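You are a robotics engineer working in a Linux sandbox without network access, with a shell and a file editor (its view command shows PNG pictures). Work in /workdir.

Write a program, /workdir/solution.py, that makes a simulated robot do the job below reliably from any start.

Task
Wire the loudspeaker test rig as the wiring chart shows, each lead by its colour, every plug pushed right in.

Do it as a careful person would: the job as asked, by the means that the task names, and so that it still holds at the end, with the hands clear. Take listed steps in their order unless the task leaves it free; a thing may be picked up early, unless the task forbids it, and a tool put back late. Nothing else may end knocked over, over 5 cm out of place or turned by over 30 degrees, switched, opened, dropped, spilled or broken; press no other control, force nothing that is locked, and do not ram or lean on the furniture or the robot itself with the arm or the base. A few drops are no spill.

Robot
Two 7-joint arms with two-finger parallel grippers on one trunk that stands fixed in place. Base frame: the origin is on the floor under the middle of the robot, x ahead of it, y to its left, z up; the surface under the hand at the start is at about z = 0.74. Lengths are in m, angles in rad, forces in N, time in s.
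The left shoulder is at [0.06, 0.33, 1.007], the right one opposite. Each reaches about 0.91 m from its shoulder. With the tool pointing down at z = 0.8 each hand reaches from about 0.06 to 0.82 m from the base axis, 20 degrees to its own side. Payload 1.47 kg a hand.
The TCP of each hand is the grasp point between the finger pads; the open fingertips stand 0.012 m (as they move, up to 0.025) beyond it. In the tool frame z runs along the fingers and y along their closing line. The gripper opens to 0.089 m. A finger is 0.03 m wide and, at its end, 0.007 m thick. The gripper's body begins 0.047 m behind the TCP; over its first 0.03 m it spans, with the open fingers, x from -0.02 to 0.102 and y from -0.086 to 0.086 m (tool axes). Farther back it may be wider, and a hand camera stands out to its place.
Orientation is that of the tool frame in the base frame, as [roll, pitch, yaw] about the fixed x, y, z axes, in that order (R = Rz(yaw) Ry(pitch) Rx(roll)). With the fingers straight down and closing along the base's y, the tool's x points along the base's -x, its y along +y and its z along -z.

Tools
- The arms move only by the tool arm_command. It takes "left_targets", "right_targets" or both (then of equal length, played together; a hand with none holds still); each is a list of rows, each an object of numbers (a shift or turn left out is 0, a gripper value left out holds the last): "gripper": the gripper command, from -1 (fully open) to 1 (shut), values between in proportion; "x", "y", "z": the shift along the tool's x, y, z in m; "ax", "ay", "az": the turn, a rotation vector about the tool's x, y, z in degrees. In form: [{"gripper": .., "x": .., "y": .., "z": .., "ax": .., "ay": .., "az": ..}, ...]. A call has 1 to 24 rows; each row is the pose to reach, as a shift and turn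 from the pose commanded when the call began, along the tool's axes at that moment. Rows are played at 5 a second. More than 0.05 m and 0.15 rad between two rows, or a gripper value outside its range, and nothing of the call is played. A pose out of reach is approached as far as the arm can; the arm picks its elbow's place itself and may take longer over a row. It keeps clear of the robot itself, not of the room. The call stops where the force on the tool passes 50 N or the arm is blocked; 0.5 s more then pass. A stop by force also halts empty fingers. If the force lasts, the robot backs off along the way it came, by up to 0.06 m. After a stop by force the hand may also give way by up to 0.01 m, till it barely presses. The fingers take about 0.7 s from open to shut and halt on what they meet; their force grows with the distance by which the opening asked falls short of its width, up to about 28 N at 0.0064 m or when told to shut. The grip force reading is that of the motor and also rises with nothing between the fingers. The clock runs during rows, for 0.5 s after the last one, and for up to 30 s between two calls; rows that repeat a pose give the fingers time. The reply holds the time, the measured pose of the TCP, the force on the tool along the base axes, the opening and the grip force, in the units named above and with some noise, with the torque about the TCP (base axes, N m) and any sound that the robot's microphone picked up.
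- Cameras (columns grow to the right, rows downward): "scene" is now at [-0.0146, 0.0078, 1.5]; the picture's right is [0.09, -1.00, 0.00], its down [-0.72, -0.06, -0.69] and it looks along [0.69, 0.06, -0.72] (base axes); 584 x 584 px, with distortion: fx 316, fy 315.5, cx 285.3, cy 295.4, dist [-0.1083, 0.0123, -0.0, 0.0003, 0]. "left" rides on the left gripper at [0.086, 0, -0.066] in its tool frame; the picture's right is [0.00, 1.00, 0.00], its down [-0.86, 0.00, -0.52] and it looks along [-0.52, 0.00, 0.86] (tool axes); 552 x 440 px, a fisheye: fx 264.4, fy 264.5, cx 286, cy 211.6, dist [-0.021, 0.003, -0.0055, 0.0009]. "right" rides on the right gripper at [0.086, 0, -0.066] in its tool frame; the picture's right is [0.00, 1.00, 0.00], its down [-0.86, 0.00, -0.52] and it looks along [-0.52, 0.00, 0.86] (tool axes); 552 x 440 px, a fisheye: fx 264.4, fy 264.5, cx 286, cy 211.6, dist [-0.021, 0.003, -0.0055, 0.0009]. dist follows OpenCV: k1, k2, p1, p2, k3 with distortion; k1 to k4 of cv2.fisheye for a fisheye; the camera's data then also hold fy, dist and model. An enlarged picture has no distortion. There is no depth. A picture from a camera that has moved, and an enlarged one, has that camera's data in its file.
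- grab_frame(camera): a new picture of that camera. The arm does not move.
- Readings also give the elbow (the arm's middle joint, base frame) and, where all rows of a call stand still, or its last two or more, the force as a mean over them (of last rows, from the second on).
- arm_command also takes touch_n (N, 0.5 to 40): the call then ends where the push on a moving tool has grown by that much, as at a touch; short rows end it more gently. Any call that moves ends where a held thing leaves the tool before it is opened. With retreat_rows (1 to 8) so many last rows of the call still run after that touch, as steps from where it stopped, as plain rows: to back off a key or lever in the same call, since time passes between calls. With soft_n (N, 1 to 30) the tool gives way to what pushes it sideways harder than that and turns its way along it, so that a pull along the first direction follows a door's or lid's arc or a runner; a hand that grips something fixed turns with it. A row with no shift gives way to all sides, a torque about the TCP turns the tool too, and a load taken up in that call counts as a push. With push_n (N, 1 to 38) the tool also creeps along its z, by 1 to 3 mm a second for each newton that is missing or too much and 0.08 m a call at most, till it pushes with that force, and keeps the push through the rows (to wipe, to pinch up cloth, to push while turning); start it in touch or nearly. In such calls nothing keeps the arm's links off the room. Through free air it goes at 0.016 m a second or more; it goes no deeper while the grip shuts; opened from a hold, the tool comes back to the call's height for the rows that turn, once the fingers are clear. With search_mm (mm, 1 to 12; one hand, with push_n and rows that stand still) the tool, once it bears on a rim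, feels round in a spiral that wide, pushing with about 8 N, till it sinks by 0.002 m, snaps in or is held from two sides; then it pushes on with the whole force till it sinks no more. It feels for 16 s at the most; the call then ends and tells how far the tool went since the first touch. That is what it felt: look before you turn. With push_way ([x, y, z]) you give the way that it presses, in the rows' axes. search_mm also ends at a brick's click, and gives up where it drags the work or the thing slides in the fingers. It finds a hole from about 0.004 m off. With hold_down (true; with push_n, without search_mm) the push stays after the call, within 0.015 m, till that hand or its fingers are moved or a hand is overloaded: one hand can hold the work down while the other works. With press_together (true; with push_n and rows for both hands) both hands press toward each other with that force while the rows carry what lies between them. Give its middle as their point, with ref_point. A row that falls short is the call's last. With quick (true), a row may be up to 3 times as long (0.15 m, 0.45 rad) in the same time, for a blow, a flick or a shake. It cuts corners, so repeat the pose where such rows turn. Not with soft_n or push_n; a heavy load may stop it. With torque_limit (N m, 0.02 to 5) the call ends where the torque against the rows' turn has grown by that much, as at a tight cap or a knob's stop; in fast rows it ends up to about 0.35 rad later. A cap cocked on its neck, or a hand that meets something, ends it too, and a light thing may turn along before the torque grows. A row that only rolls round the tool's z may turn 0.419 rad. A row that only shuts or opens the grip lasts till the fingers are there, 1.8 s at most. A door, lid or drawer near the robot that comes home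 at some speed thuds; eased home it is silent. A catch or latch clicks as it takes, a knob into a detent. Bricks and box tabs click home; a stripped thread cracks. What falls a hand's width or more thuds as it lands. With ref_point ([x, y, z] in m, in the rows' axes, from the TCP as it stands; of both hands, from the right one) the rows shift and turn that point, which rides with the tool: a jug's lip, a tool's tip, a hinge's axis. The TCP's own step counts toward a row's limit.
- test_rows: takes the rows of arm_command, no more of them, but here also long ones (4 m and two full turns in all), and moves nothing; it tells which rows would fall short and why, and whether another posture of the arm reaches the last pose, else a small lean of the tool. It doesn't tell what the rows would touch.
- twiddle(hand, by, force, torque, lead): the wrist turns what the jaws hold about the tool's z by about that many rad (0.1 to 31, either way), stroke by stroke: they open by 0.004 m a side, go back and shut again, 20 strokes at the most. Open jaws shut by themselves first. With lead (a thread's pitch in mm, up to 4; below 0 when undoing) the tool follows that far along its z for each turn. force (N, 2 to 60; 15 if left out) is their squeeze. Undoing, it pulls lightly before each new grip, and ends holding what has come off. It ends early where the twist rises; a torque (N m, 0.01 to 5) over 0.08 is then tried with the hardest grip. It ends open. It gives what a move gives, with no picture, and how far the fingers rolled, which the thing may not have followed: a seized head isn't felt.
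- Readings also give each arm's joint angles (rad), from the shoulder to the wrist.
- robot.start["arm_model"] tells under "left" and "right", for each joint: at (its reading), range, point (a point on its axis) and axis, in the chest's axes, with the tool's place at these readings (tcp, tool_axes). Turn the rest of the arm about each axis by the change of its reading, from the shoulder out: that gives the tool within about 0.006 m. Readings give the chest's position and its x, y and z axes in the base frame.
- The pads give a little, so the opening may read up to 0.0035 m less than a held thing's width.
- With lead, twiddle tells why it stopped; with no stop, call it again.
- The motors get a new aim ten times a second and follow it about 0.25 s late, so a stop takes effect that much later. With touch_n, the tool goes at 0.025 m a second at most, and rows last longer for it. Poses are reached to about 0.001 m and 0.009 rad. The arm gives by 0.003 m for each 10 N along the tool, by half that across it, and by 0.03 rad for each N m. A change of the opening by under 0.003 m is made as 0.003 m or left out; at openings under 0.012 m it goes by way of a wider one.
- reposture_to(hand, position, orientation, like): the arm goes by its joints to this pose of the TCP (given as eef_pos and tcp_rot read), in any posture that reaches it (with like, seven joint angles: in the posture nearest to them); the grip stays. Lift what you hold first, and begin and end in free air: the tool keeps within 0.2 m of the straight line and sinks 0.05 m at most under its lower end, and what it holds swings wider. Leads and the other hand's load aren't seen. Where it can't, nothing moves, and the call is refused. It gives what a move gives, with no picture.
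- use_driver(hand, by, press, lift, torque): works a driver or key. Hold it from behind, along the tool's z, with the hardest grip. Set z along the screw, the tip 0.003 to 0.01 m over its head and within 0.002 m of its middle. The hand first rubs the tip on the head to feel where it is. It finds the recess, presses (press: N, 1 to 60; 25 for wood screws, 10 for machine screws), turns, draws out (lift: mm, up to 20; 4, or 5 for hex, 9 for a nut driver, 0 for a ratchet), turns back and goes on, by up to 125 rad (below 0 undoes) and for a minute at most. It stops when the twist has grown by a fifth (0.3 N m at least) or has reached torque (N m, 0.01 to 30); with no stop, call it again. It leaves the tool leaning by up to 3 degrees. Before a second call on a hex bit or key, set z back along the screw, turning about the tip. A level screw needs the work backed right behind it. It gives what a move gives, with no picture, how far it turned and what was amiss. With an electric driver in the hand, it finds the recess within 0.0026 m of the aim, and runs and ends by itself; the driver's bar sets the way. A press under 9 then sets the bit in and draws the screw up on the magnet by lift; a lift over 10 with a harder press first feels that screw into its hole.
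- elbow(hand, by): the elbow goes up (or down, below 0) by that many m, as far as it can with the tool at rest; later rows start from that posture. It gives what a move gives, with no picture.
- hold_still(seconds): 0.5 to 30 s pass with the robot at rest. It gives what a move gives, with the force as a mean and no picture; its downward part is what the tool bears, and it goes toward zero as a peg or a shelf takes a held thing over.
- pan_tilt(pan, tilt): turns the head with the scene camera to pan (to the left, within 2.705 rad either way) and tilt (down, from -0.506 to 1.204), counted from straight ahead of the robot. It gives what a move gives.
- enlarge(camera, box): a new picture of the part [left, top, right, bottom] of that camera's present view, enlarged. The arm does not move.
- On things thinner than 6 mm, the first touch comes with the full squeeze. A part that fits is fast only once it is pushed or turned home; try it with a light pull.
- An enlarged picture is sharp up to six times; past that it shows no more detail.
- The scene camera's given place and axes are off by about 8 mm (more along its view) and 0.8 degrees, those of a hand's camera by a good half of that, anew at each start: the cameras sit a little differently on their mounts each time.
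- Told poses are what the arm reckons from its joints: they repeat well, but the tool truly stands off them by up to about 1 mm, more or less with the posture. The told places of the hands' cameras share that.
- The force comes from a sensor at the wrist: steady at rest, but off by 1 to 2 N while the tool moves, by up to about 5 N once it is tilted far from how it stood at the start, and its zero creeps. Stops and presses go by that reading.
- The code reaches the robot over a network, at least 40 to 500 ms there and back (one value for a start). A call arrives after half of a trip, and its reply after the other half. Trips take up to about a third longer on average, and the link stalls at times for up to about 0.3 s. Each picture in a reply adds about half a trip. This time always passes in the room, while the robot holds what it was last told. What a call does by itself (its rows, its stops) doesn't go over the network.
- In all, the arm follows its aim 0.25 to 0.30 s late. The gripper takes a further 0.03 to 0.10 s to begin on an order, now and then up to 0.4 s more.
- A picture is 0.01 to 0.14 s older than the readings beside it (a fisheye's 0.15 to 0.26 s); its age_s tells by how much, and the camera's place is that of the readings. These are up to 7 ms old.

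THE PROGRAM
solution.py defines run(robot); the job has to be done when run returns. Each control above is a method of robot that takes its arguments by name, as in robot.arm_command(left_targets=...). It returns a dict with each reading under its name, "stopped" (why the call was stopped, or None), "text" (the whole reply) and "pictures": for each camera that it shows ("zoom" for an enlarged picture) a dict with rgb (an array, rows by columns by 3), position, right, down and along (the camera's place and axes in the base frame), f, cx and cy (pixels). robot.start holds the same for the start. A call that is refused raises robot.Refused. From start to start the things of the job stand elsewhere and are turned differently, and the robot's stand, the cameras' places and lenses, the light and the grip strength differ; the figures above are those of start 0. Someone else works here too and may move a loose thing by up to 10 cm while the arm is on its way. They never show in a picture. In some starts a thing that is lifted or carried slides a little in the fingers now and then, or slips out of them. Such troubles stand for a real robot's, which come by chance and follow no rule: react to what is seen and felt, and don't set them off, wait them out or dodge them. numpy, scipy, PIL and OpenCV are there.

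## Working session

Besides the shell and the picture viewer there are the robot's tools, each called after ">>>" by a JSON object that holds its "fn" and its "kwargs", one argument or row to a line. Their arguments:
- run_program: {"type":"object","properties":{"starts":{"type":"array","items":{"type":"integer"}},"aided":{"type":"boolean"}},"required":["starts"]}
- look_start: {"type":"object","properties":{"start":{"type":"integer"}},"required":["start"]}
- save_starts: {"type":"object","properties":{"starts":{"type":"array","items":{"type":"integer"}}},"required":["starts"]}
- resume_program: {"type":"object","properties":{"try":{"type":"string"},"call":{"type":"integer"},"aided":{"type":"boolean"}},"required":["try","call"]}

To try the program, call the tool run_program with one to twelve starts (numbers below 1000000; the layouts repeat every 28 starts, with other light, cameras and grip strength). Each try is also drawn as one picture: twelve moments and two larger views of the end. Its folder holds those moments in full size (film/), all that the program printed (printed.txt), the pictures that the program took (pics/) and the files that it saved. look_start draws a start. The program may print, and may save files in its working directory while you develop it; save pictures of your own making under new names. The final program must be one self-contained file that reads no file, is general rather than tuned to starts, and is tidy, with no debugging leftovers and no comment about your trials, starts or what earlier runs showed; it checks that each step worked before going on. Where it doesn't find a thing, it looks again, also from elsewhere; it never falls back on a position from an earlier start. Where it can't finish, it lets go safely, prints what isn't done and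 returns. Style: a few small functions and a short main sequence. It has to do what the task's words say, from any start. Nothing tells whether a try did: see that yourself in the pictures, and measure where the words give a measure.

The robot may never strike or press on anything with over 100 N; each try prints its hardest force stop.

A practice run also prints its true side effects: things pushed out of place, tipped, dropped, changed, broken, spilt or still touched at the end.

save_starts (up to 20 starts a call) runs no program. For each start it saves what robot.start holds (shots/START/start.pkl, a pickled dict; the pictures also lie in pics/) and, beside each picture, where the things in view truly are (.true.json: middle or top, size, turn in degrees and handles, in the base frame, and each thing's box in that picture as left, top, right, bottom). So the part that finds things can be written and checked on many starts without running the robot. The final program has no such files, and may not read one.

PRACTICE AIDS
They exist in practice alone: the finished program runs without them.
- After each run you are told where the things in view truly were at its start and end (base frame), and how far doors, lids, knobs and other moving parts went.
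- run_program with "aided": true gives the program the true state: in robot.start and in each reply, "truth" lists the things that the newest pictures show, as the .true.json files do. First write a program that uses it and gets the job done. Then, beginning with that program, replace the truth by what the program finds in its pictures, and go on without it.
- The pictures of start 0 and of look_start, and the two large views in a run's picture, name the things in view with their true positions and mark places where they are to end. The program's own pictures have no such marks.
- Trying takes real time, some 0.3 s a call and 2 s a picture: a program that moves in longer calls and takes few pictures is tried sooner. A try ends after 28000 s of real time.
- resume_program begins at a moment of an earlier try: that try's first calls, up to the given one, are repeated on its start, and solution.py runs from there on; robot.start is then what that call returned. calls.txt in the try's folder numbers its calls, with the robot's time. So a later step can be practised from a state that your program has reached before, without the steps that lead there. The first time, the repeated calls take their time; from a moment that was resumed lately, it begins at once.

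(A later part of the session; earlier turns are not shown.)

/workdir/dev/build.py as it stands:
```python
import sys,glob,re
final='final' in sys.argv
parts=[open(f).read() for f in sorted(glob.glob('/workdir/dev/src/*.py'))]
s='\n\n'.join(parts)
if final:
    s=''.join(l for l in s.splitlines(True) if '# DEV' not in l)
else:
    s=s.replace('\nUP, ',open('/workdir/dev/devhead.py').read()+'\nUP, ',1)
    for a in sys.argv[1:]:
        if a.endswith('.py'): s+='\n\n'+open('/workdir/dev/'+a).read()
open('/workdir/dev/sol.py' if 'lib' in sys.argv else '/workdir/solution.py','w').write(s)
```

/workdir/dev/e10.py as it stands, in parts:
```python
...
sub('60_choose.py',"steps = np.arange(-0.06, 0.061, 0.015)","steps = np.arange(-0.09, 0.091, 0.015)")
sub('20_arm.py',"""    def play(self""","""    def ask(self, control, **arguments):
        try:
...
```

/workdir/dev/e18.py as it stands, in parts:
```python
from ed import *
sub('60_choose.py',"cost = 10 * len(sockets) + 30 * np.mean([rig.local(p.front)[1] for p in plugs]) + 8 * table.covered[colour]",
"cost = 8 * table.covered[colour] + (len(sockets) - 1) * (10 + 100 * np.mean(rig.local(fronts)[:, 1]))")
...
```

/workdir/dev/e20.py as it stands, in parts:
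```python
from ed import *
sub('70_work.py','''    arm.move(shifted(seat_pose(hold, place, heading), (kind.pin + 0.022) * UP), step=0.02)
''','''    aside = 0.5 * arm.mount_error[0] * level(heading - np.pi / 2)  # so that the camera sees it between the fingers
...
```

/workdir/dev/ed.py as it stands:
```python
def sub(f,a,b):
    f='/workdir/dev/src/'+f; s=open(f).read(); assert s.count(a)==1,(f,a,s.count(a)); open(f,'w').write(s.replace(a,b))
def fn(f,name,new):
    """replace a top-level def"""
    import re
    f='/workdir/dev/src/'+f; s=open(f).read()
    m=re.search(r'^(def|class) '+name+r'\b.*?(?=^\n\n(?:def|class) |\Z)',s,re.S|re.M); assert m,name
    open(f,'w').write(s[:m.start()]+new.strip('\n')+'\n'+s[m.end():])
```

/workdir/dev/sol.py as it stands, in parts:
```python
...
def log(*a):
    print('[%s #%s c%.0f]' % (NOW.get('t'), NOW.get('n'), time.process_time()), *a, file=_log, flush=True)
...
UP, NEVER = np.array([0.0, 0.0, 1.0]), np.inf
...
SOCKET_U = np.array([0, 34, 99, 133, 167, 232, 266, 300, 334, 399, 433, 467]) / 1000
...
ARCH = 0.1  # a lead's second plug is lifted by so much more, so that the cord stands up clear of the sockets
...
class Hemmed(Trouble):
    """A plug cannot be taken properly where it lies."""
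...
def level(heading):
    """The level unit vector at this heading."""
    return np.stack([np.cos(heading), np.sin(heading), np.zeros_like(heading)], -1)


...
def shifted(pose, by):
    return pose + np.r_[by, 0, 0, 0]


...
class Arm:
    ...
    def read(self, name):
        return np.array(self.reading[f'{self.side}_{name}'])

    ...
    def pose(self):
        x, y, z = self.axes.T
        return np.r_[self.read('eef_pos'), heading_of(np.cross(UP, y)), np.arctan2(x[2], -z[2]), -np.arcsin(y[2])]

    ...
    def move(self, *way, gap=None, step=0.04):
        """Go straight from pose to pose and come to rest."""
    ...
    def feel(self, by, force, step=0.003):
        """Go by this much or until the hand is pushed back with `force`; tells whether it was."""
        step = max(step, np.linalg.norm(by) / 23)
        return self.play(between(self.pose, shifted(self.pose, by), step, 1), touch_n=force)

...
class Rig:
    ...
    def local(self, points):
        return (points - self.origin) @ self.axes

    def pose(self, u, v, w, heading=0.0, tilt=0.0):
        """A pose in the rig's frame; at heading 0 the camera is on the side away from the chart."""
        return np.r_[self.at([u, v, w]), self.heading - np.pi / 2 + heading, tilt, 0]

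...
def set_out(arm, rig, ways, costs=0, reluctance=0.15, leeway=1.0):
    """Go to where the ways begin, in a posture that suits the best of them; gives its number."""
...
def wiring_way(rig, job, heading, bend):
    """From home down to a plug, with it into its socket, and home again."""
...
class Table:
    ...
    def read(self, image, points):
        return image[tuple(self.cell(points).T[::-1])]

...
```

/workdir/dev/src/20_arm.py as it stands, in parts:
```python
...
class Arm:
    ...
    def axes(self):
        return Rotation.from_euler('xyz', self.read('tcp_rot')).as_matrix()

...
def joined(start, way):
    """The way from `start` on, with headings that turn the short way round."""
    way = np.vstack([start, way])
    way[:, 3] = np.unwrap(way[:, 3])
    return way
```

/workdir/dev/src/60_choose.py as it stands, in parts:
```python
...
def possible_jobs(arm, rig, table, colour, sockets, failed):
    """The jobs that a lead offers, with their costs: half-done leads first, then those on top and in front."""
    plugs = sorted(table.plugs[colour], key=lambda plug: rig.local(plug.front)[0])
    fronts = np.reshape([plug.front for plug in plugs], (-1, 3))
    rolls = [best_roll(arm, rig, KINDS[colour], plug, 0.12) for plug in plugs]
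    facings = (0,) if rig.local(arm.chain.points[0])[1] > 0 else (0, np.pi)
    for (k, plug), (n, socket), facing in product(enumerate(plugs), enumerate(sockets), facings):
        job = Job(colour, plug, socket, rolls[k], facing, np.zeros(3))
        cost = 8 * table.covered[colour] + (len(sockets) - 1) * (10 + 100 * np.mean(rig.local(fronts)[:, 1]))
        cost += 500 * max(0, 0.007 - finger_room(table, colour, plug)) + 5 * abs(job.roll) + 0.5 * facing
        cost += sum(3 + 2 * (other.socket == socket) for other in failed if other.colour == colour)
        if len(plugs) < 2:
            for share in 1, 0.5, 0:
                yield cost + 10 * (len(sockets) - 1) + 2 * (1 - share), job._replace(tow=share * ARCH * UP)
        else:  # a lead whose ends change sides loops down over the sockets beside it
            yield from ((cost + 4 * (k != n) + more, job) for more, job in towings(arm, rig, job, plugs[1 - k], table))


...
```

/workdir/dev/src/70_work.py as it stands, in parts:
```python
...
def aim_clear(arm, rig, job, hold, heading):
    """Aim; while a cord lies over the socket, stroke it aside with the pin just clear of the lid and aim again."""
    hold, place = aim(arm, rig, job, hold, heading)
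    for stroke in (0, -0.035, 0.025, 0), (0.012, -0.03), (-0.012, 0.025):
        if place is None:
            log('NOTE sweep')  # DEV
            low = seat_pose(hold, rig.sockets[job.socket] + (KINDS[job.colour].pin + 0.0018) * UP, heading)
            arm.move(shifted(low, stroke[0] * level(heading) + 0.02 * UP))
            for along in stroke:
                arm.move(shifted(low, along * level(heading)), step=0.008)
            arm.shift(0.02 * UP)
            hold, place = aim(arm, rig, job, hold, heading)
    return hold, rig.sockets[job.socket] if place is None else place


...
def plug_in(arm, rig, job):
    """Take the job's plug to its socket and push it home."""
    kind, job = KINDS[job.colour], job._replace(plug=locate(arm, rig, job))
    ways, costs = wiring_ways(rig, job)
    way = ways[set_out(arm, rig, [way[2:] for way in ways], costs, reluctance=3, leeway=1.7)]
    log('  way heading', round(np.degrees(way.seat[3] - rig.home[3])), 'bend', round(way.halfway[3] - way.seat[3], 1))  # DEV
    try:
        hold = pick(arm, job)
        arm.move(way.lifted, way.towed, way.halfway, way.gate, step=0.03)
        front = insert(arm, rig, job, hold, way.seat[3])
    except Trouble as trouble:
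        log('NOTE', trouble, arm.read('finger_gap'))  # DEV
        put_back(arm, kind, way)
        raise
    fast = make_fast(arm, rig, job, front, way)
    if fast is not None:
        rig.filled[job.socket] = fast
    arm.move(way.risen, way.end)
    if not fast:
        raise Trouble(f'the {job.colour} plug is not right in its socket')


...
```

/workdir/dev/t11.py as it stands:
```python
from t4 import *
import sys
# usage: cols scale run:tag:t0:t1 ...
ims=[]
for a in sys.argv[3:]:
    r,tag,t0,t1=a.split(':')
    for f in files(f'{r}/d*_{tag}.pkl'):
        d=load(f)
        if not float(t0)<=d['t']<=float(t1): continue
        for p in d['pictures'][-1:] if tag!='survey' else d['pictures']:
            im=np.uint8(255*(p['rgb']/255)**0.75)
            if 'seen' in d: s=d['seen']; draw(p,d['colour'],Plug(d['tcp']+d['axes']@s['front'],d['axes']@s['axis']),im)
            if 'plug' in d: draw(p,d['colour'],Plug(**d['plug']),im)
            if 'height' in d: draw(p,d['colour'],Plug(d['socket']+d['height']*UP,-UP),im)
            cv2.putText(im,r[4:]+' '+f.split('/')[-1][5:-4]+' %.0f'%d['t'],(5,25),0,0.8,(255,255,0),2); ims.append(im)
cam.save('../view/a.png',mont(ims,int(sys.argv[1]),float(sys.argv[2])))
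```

View /workdir/view/b.png

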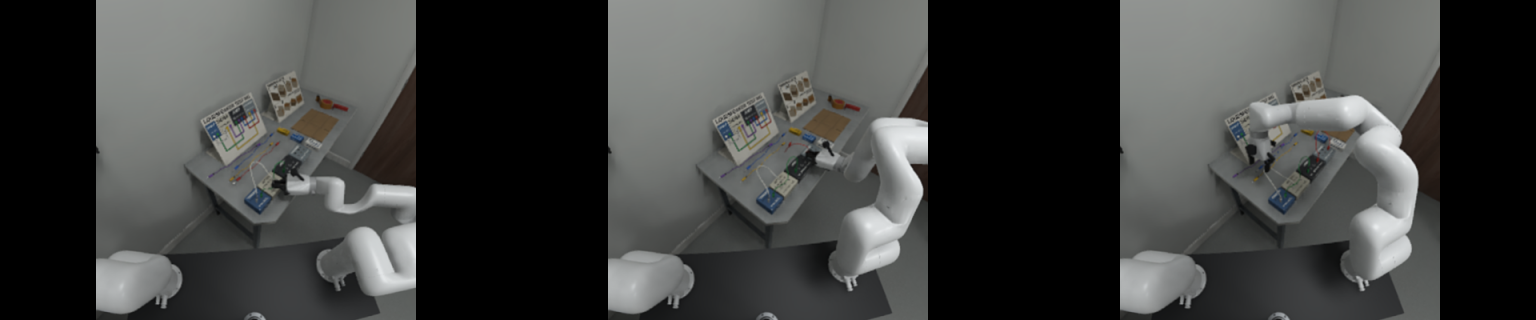

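```bash
cd /workdir/dev; cat > callof.py <<'EOF'
# run colour nth -> call number at home before that job
import sys,re
for a in sys.argv[1:]:
    r,c,k=a.split(':'); L=open(f'../runs/{r}/log.txt').read().splitlines(); C=[l.split() for l in open(f'../runs/{r}/calls.txt')]
    n=[int(re.match(r'\S+ #(\d+)',l)[1]) for l in L if '>> '+c in l][int(k)]
    while C[n-1][-1]!='enlarge' : n-=1
    while C[n-1][-1]=='enlarge': n-=1
    print(f'{r}:{C[n-1][0]}',end=' ')
EOF
A=$(python3 callof.py 048_start119:blue:1 048_start132:purple:1 048_start127:purple:1 048_start124:green:1 023_start91:green:1 023_start100:green:1); echo $A; cat > x1.py <<'EOF'
def wiring_ways(rig, job):
    choices = list(product(np.radians(np.arange(-45, 61, 15)), (-0.5,) if job.colour=='green' else (0.3,)))
    return [wiring_way(rig, job, *choice) for choice in choices], 0.3 * np.abs(choices)[:, 0]
EOF
python3 mkres.py $A n=1 x1.py; head -3 ../runs/048_start119/calls.txt
```

```text
048_start119:539 048_start132:550 048_start127:566 048_start124:148 023_start91:147 023_start100:445
1 5.6 s arm_command
2 9.4 s arm_command
3 10.9 s arm_command
```

>>> {"fn": "resume_program", "kwargs": {
  "try": "048_start119",
  "call": 539,
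  "aided": true
}}

```text
start 119: the program ran to its end; ended at 1148 s after 122 calls; force stops 0; side effects: none; picture: runs/052_start119/film.png
truly, at the start (base frame, m): green lead middle [0.596, 0.077, 0.743]; green plug middle [0.403, 0.068, 0.746], turned -97.0 degrees; green plug middle [0.788, 0.097, 0.746], turned 95.0 degrees; white lead middle [0.492, 0.086, 0.743]; white plug middle [0.301, 0.064, 0.746], turned -85.0 degrees; white plug middle [0.684, 0.107, 0.746], turned 97.0 degrees; red lead middle [0.547, 0.145, 0.743]; red plug middle [0.346, 0.145, 0.747], turned -93.0 degrees; red plug middle [0.748, 0.145, 0.747], turned 92.0 degrees; yellow lead middle [0.523, 0.175, 0.743]; yellow plug middle [0.33, 0.175, 0.746], turned 102.0 degrees; yellow plug middle [0.716, 0.175, 0.746], turned 95.0 degrees; blue lead middle [0.547, 0.205, 0.743]; blue plug middle [0.346, 0.205, 0.747], turned -94.0 degrees; blue plug middle [0.748, 0.205, 0.747], turned 93.0 degrees; purple lead middle [0.523, 0.235, 0.743]
truly, at the end (base frame, m): green lead middle [0.438, -0.064, 0.875]; green plug middle [0.33, -0.033, 0.798], turned -128.0 degrees; green plug middle [0.528, -0.033, 0.798], turned 158.0 degrees; white lead middle [0.357, -0.078, 0.865]; white plug middle [0.296, -0.033, 0.798], turned -123.0 degrees; white plug middle [0.395, -0.033, 0.798], turned 107.0 degrees; red lead middle [0.694, -0.061, 0.892]; red plug middle [0.63, -0.033, 0.79], turned -77.0 degrees; red plug middle [0.763, -0.033, 0.79], turned 42.0 degrees; yellow lead middle [0.565, -0.04, 0.864]; yellow plug middle [0.429, -0.033, 0.798], turned -104.0 degrees; yellow plug middle [0.695, -0.033, 0.798], turned 114.0 degrees; blue lead middle [0.696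, 0.03, 0.8]; blue plug middle [0.596, -0.033, 0.79], turned -91.0 degrees; blue plug middle [0.77, 0.189, 0.747], turned 166.0 degrees; purple lead middle [0.564, 0.026, 0.802]
```

>>> {"fn": "resume_program", "kwargs": {
  "try": "048_start132",
  "call": 550,
  "aided": true
}}

```text
start 132: the program ran to its end; ended at 817 s after 48 calls; force stops 0; side effects: none; picture: runs/053_start132/film.png
truly, at the start (base frame, m): green lead middle [0.605, 0.222, 0.743]; green plug middle [0.416, 0.187, 0.748], turned -78.0 degrees; green plug middle [0.796, 0.252, 0.746], turned 98.0 degrees; white lead middle [0.513, 0.248, 0.743]; white plug middle [0.321, 0.242, 0.746], turned -91.0 degrees; white plug middle [0.707, 0.254, 0.746], turned 94.0 degrees; red lead middle [0.547, 0.292, 0.743]; red plug middle [0.346, 0.293, 0.747], turned -93.0 degrees; red plug middle [0.748, 0.291, 0.747], turned 92.0 degrees; yellow lead middle [0.523, 0.325, 0.743]; yellow plug middle [0.33, 0.325, 0.746], turned 102.0 degrees; yellow plug middle [0.716, 0.325, 0.746], turned 95.0 degrees; blue lead middle [0.547, 0.355, 0.743]; blue plug middle [0.346, 0.355, 0.747], turned -94.0 degrees; blue plug middle [0.748, 0.355, 0.747], turned 93.0 degrees; purple lead middle [0.536, 0.39, 0.743]
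truly, at the end (base frame, m): green lead middle [0.45, 0.127, 0.822]; green plug middle [0.33, 0.117, 0.798], turned -150.0 degrees; green plug middle [0.528, 0.117, 0.798], turned 115.0 degrees; white lead middle [0.35, 0.069, 0.875]; white plug middle [0.296, 0.117, 0.798], turned -121.0 degrees; white plug middle [0.395, 0.117, 0.798], turned 94.0 degrees; red lead middle [0.699, 0.07, 0.874]; red plug middle [0.63, 0.117, 0.79], turned -92.0 degrees; red plug middle [0.763, 0.117, 0.79], turned 52.0 degrees; yellow lead middle [0.563, 0.088, 0.856]; yellow plug middle [0.429, 0.117, 0.798], turned -104.0 degrees; yellow plug middle [0.695, 0.117, 0.798], turned 108.0 degrees; blue lead middle [0.673, 0.086, 0.888]; blue plug middle [0.596, 0.117, 0.79], turned -94.0 degrees; blue plug middle [0.729, 0.117, 0.79], turned 117.0 degrees; purple lead middle [0.54, 0.081, 0.849]
```

>>> {"fn": "resume_program", "kwargs": {
  "try": "048_start124",
  "call": 148,
  "aided": true
}}

```text
start 124: the program ran to its end; ended at 313 s after 52 calls; force stops 0; side effects: none; picture: runs/054_start124/film.png
truly, at the start (base frame, m): green lead middle [0.607, 0.081, 0.743]; green plug middle [0.414, 0.081, 0.746], turned -92.0 degrees; green plug middle [0.8, 0.084, 0.746], turned 92.0 degrees; white lead middle [0.524, 0.096, 0.743]; white plug middle [0.331, 0.088, 0.746], turned -90.0 degrees; white plug middle [0.717, 0.106, 0.746], turned 95.0 degrees; red lead middle [0.6, 0.14, 0.743]; red plug middle [0.399, 0.132, 0.747], turned -91.0 degrees; red plug middle [0.801, 0.149, 0.747], turned 95.0 degrees; yellow lead middle [0.523, 0.175, 0.743]; yellow plug middle [0.33, 0.175, 0.746], turned 102.0 degrees; yellow plug middle [0.716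, 0.175, 0.746], turned 95.0 degrees; blue lead middle [0.481, 0.215, 0.743]; blue plug middle [0.28, 0.223, 0.747], turned -95.0 degrees; blue plug middle [0.682, 0.208, 0.747], turned 90.0 degrees; purple lead middle [0.637, 0.251, 0.743]
truly, at the end (base frame, m): green lead middle [0.426, -0.035, 0.836]; green plug middle [0.33, -0.033, 0.798], turned -120.0 degrees; green plug middle [0.528, -0.033, 0.798], turned 86.0 degrees; white lead middle [0.344, -0.085, 0.867]; white plug middle [0.296, -0.033, 0.798], turned -129.0 degrees; white plug middle [0.395, -0.033, 0.798], turned 60.0 degrees; red lead middle [0.6, 0.14, 0.743]; red plug middle [0.399, 0.132, 0.747], turned -93.0 degrees; red plug middle [0.801, 0.149, 0.747], turned 96.0 degrees; yellow lead middle [0.523, 0.175, 0.743]; yellow plug middle [0.33, 0.175, 0.746], turned 102.0 degrees; yellow plug middle [0.716, 0.175, 0.746], turned 95.0 degrees; blue lead middle [0.481, 0.215, 0.743]; blue plug middle [0.28, 0.223, 0.747], turned -95.0 degrees; blue plug middle [0.682, 0.208, 0.747], turned 90.0 degrees; purple lead middle [0.637, 0.251, 0.743]
```

>>> {"fn": "resume_program", "kwargs": {
  "try": "023_start91",
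  "call": 147,
  "aided": true
}}

```text
start 91: the program ran to its end; ended at 302 s after 52 calls; force stops 0; side effects: none; picture: runs/055_start91/film.png
truly, at the start (base frame, m): green lead middle [0.596, 0.076, 0.743]; green plug middle [0.404, 0.066, 0.746], turned -95.0 degrees; green plug middle [0.787, 0.098, 0.746], turned 94.0 degrees; white lead middle [0.492, 0.086, 0.743]; white plug middle [0.301, 0.064, 0.746], turned -84.0 degrees; white plug middle [0.684, 0.107, 0.746], turned 97.0 degrees; red lead middle [0.547, 0.145, 0.743]; red plug middle [0.346, 0.145, 0.747], turned -93.0 degrees; red plug middle [0.748, 0.146, 0.747], turned 92.0 degrees; yellow lead middle [0.523, 0.175, 0.743]; yellow plug middle [0.33, 0.175, 0.746], turned 102.0 degrees; yellow plug middle [0.716, 0.175, 0.746], turned 96.0 degrees; blue lead middle [0.547, 0.205, 0.743]; blue plug middle [0.346, 0.205, 0.747], turned -94.0 degrees; blue plug middle [0.748, 0.205, 0.747], turned 93.0 degrees; purple lead middle [0.523, 0.235, 0.743]
truly, at the end (base frame, m): green lead middle [0.432, -0.035, 0.841]; green plug middle [0.33, -0.033, 0.798], turned -122.0 degrees; green plug middle [0.528, -0.033, 0.798], turned 107.0 degrees; white lead middle [0.35, -0.078, 0.878]; white plug middle [0.296, -0.033, 0.798], turned -123.0 degrees; white plug middle [0.395, -0.033, 0.798], turned 106.0 degrees; red lead middle [0.547, 0.145, 0.743]; red plug middle [0.346, 0.145, 0.747], turned -93.0 degrees; red plug middle [0.748, 0.146, 0.747], turned 93.0 degrees; yellow lead middle [0.523, 0.175, 0.743]; yellow plug middle [0.33, 0.175, 0.746], turned 102.0 degrees; yellow plug middle [0.716, 0.175, 0.746], turned 96.0 degrees; blue lead middle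 [0.547, 0.205, 0.743]; blue plug middle [0.346, 0.205, 0.747], turned -94.0 degrees; blue plug middle [0.748, 0.205, 0.747], turned 93.0 degrees; purple lead middle [0.523, 0.235, 0.743]
```

```bash
cd /workdir/dev; grep -v "   move\|   sight\|   press" ../runs/052_start119/log.txt | cut -c1-220 | head -50
```

```text
[None #0 c1]   plan 0.01 0 of 1  {}
[None #3 c2]   found purple 0.9 [433. 267.] 0
[None #3 c2]   found purple 0.9 [ 21. 269.] -180
[None #3 c3]   found blue 0.96 [476. 226.] 68
[None #3 c4]   jobs [(0.1, 'b', 476, 10, 0.03, ''), (1.1, 'b', 476, 10, 0.03, ''), (2.1, 'b', 476, 10, 0.03, ''), (36.8, 'p', 433, 6, 0.0, ''), (36.8, 'p', 21, 4, 0.0, ''), (36.9, 'p', 433, 6, 0.0, ''), (36.9, 'p', 433, 
[None #3 c4]   plan 2.29 11 of 48  {25: 0.9}
[None #3 c4] >> blue [476. 226.] socket 10  roll0.03 tow [ 0.  0. 50.] trail 
[951.8 #7 c5]   located 0.65 [475.1889 226.3593   6.1634] head 76 dip -1 moved [-1.1697  0.422  -1.8366]
[951.8 #7 c5] TROUBLE the left arm has no clear way
[951.8 #7 c5]   plan 1.29 1 of 4  {25: 0.3}
[955.5 #8 c5]   plan 0.07 0 of 1  {}
[957.7 #12 c6]   found purple 0.93 [ 21. 267.] -180
[957.7 #12 c6]   found purple 0.91 [433. 267.] 0
[957.7 #12 c6]   found blue 0.95 [476. 226.] 68
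[957.7 #12 c7]   jobs [(5.2, 'b', 476, 10, 0.03, ''), (6.2, 'b', 476, 10, 0.03, ''), (7.2, 'b', 476, 10, 0.03, ''), (36.7, 'p', 433, 6, 0.0, ''), (36.7, 'p', 21, 4, 0.0, ''), (36.8, 'p', 433, 6, 0.0, ''), (36.8, 'p', 433
[957.7 #12 c7]   plan 7.29 11 of 48  {25: 0.8}
[957.7 #12 c7] >> blue [476. 226.] socket 10  roll0.03 tow [ 0.  0. 50.] trail 
[967.0 #16 c8]   located 0.65 [475.0573 226.2722   6.2876] head 76 dip -1 moved [-1.3011  0.3346 -1.7124]
[967.0 #16 c8] TROUBLE the left arm has no clear way
[967.0 #16 c8]   plan 1.28 1 of 4  {25: 0.3}
[970.4 #17 c8]   plan 0.06 0 of 1  {}
[972.6 #21 c9]   found purple 0.93 [433. 267.] 0
[972.6 #21 c9]   found purple 0.93 [ 23. 267.] -180
[972.6 #21 c9]   found blue 0.96 [476. 226.] 68
[972.6 #21 c10]   jobs [(10.2, 'b', 476, 10, 0.03, ''), (11.2, 'b', 476, 10, 0.03, ''), (12.2, 'b', 476, 10, 0.03, ''), (36.7, 'p', 433, 6, 0.0, ''), (36.7, 'p', 23, 4, 0.0, ''), (36.8, 'p', 433, 6, 0.0, ''), (36.8, 'p',
[972.6 #21 c10]   plan 12.28 11 of 48  {25: 0.8}
[972.6 #21 c10] >> blue [476. 226.] socket 10  roll0.03 tow [ 0.  0. 50.] trail 
[981.2 #25 c11]   located 0.67 [474.6443 225.8853   6.9915] head 76 dip -1 moved [-1.7132 -0.0534 -1.0085]
[981.2 #25 c11] TROUBLE the left arm has no clear way
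[981.2 #25 c11]   plan 1.26 1 of 4  {25: 0.2}
[984.8 #26 c11]   plan 0.06 0 of 1  {}
[987.0 #30 c11]   found purple 0.91 [433. 267.] 0
[987.0 #30 c11]   found purple 0.91 [ 21. 267.] -180
[987.0 #30 c11]   found blue 0.96 [476. 226.] 68
[987.0 #30 c12]   jobs [(15.2, 'b', 476, 10, 0.03, ''), (16.1, 'b', 476, 10, 0.03, ''), (17.1, 'b', 476, 10, 0.03, ''), (36.7, 'p', 433, 6, 0.0, ''), (36.7, 'p', 21, 4, 0.0, ''), (36.8, 'p', 433, 6, 0.0, ''), (36.8, 'p',
[987.0 #30 c12]   plan 17.28 11 of 48  {25: 0.8}
[987.0 #30 c12] >> blue [476. 226.] socket 10  roll0.03 tow [ 0.  0. 50.] trail 
[995.3 #34 c13]   located 0.64 [474.6875 225.8293   6.8693] head 75 dip -1 moved [-1.6698 -0.1093 -1.1307]
[995.3 #34 c13] TROUBLE the left arm has no clear way
[995.3 #34 c13]   plan 1.31 1 of 4  {25: 0.3}
[998.6 #35 c13]   plan 0.06 0 of 1  {}
[1000.8 #39 c14]   found purple 0.93 [ 21. 267.] -180
[1000.8 #39 c14]   found purple 0.92 [433. 267.] 0
[1000.8 #39 c14]   found blue 0.95 [476. 226.] 68
[1000.8 #39 c15]   jobs [(20.1, 'b', 476, 10, 0.03, ''), (21.1, 'b', 476, 10, 0.03, ''), (22.1, 'b', 476, 10, 0.03, ''), (36.7, 'p', 433, 6, 0.0, ''), (36.7, 'p', 21, 4, 0.0, ''), (36.8, 'p', 433, 6, 0.0, ''), (36.8, 'p'
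[1000.8 #39 c16]   plan 22.27 11 of 48  {25: 0.8}
[1000.8 #39 c16] >> blue [476. 226.] socket 10  roll0.03 tow [ 0.  0. 50.] trail 
[1010.1 #43 c17]   located 0.67 [474.6774 225.7374   6.9044] head 76 dip -1 moved [-1.6796 -0.2012 -1.0956]
[1010.1 #43 c17] TROUBLE the left arm has no clear way
[1010.1 #43 c17]   plan 1.28 1 of 4  {25: 0.3}
```

```bash
cd /workdir/dev; cat > e21.py <<'EOF'
from ed import *
sub('20_arm.py',"    \"\"\"The way from `start` on","    \"\"\"The way from `start` on")
sub('70_work.py','''    way = ways[set_out(arm, rig, [way[2:] for way in ways], costs, reluctance=3, leeway=1.7)]
''','''    try:
        way = ways[set_out(arm, rig, [way[2:] for way in ways], costs, reluctance=3, leeway=1.7)]
    except Trouble as trouble:
        raise Hemmed(str(trouble))
''')
sub('60_choose.py','''            for share in 1, 0.5, 0:
                yield cost + 10 * (len(sockets) - 1) + 2 * (1 - share), job._replace(tow=share * ARCH * UP)
''','''            beyond = np.clip(rig.local(plug.front)[0] - SOCKET_U[socket] + 0.03, 0, 0.1)
            inward = -beyond * abs(plug.axis @ rig.axes[:, 1]) * rig.axes[:, 0]
            for share in 1, 0.5, 0:
                yield cost + 10 * (len(sockets) - 1) + 2 * (1 - share), job._replace(tow=inward + share * ARCH * UP)
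''')
EOF
python3 e21.py; python3 mkres.py 048_start119:539 048_start132:550 048_start127:566 n=1 x1.py
```

```text
(no output)
```

>>> {"fn": "resume_program", "kwargs": {
  "try": "048_start119",
  "call": 539,
  "aided": true
}}

```text
start 119: the program ran to its end; ended at 1039 s after 59 calls; force stops 0; side effects: none; picture: runs/056_start119/film.png
truly, at the start (base frame, m): green lead middle [0.596, 0.077, 0.743]; green plug middle [0.403, 0.068, 0.746], turned -97.0 degrees; green plug middle [0.788, 0.097, 0.746], turned 95.0 degrees; white lead middle [0.492, 0.086, 0.743]; white plug middle [0.301, 0.064, 0.746], turned -85.0 degrees; white plug middle [0.684, 0.107, 0.746], turned 97.0 degrees; red lead middle [0.547, 0.145, 0.743]; red plug middle [0.346, 0.145, 0.747], turned -93.0 degrees; red plug middle [0.748, 0.145, 0.747], turned 92.0 degrees; yellow lead middle [0.523, 0.175, 0.743]; yellow plug middle [0.33, 0.175, 0.746], turned 102.0 degrees; yellow plug middle [0.716, 0.175, 0.746], turned 95.0 degrees; blue lead middle [0.547, 0.205, 0.743]; blue plug middle [0.346, 0.205, 0.747], turned -94.0 degrees; blue plug middle [0.748, 0.205, 0.747], turned 93.0 degrees; purple lead middle [0.523, 0.235, 0.743]
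truly, at the end (base frame, m): green lead middle [0.438, -0.064, 0.875]; green plug middle [0.33, -0.033, 0.798], turned -128.0 degrees; green plug middle [0.528, -0.033, 0.798], turned 158.0 degrees; white lead middle [0.357, -0.078, 0.865]; white plug middle [0.296, -0.033, 0.798], turned -123.0 degrees; white plug middle [0.395, -0.033, 0.798], turned 107.0 degrees; red lead middle [0.693, -0.068, 0.887]; red plug middle [0.63, -0.033, 0.79], turned -77.0 degrees; red plug middle [0.763, -0.033, 0.79], turned 42.0 degrees; yellow lead middle [0.564, -0.042, 0.864]; yellow plug middle [0.429, -0.033, 0.798], turned -104.0 degrees; yellow plug middle [0.695, -0.033, 0.798], turned 114.0 degrees; blue lead middle [0.691, -0.05, 0.883]; blue plug middle [0.596, -0.033, 0.79], turned -91.0 degrees; blue plug middle [0.729, -0.033, 0.79], turned 143.0 degrees; purple lead middle [0.523, 0.235, 0.743]
```

>>> {"fn": "resume_program", "kwargs": {
  "try": "048_start132",
  "call": 550,
  "aided": true
}}

```text
start 132: the program ran to its end; ended at 816 s after 47 calls; force stops 0; side effects: none; picture: runs/057_start132/film.png
truly, at the start (base frame, m): green lead middle [0.605, 0.222, 0.743]; green plug middle [0.416, 0.187, 0.748], turned -78.0 degrees; green plug middle [0.796, 0.252, 0.746], turned 98.0 degrees; white lead middle [0.513, 0.248, 0.743]; white plug middle [0.321, 0.242, 0.746], turned -91.0 degrees; white plug middle [0.707, 0.254, 0.746], turned 94.0 degrees; red lead middle [0.547, 0.292, 0.743]; red plug middle [0.346, 0.293, 0.747], turned -93.0 degrees; red plug middle [0.748, 0.291, 0.747], turned 92.0 degrees; yellow lead middle [0.523, 0.325, 0.743]; yellow plug middle [0.33, 0.325, 0.746], turned 102.0 degrees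; yellow plug middle [0.716, 0.325, 0.746], turned 95.0 degrees; blue lead middle [0.547, 0.355, 0.743]; blue plug middle [0.346, 0.355, 0.747], turned -94.0 degrees; blue plug middle [0.748, 0.355, 0.747], turned 93.0 degrees; purple lead middle [0.536, 0.39, 0.743]
truly, at the end (base frame, m): green lead middle [0.451, 0.122, 0.822]; green plug middle [0.33, 0.117, 0.798], turned -149.0 degrees; green plug middle [0.528, 0.117, 0.798], turned 115.0 degrees; white lead middle [0.35, 0.069, 0.874]; white plug middle [0.296, 0.117, 0.798], turned -121.0 degrees; white plug middle [0.395, 0.117, 0.798], turned 94.0 degrees; red lead middle [0.699, 0.072, 0.877]; red plug middle [0.63, 0.117, 0.79], turned -92.0 degrees; red plug middle [0.763, 0.117, 0.79], turned 52.0 degrees; yellow lead middle [0.562, 0.092, 0.855]; yellow plug middle [0.429, 0.117, 0.798], turned -104.0 degrees; yellow plug middle [0.695, 0.117, 0.798], turned 108.0 degrees; blue lead middle [0.673, 0.083, 0.887]; blue plug middle [0.596, 0.117, 0.79], turned -94.0 degrees; blue plug middle [0.729, 0.117, 0.79], turned 117.0 degrees; purple lead middle [0.554, 0.11, 0.843]
```

```bash
cd /workdir/dev; grep -h ">>\|way head" ../runs/05[67]*/log.txt | cut -c1-120; python3 t11.py 4 0.75 048_start132:seat:790:900 057_start132:seat:0:900 023_start111:seat:770:900 023_start103:seat:680:900 048_start132:end:0:2000 057_start132:end:0:2000
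```

```text
[None #3 c2] >> blue [476. 226.] socket 10  roll0.03 tow [-68.   0. 100.] trail 
[953.8 #8 c3]   way heading 15 bend 0.3
[None #3 c1] >> purple [346. 232.] socket 6   tow [-92.   0. 100.] trail 
[760.3 #7 c2]   way heading 0 bend 0.3
```

View /workdir/view/a.png

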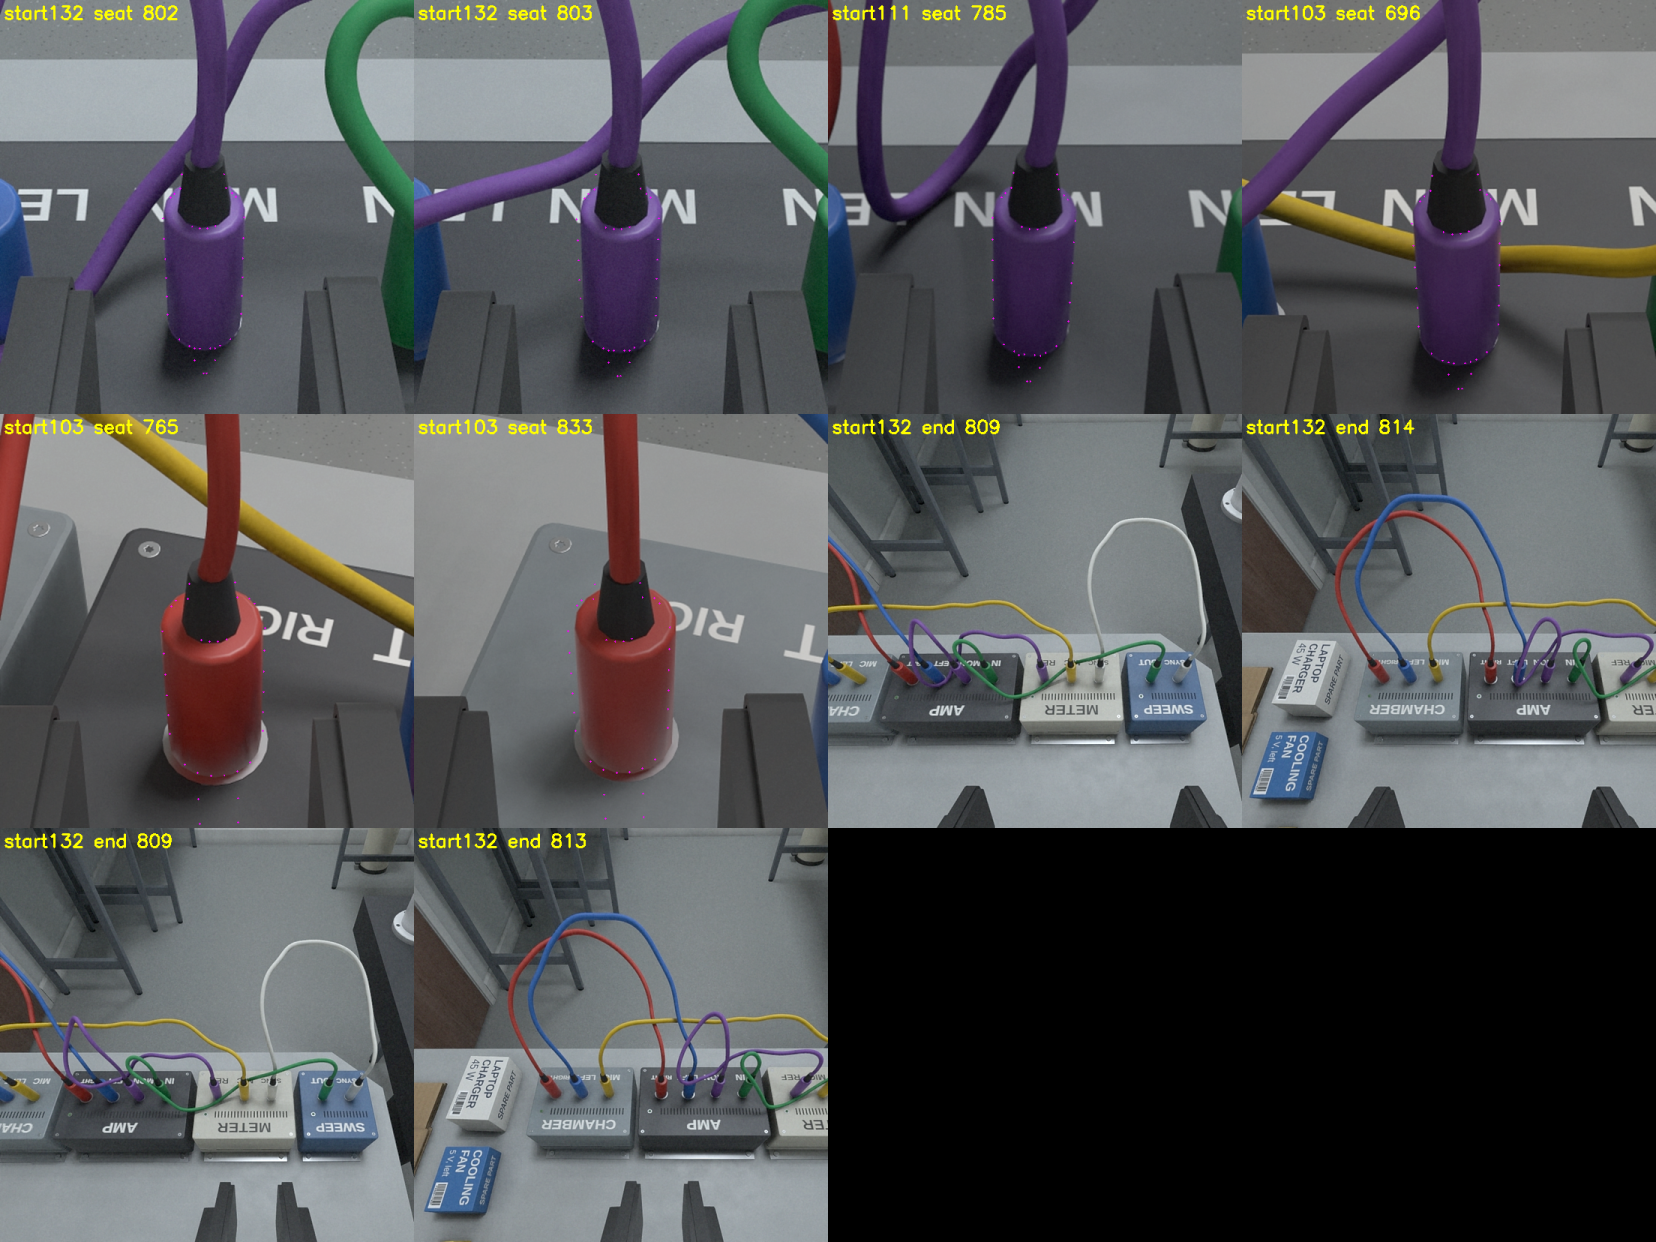

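```bash
cd /workdir/dev; cat > e22.py <<'EOF'
from ed import *
fn('60_choose.py','wiring_ways','''
def wiring_ways(rig, job):
    """The ways on which a job may be done, and what speaks against each; turning inward loops a cord round the socket."""
    headings, bends = np.array(list(product(np.radians(np.arange(-45, 61, 15)), (-0.5, 0.3)))).T
    costs = 0.3 * np.abs(headings) + 0.8 * (bends < 0) * (job.plug.axis @ rig.axes[:, 1] > 0.7)
    return [wiring_way(rig, job, *choice) for choice in zip(headings, bends)], costs
''')
sub('70_work.py','''            arm.move(shifted(low, stroke[0] * level(heading) + 0.02 * UP))
            for along in stroke:
                arm.move(shifted(low, along * level(heading)), step=0.008)
''','''            arm.move(shifted(low, stroke[0] * level(heading) + 0.02 * UP))
            for along in stroke:
                arm.feel(low[:3] + along * level(heading) - arm.pose[:3], 4)
''')
EOF
python3 e22.py; python3 build.py; cp -r src old/v26
```

```text
(no output)
```

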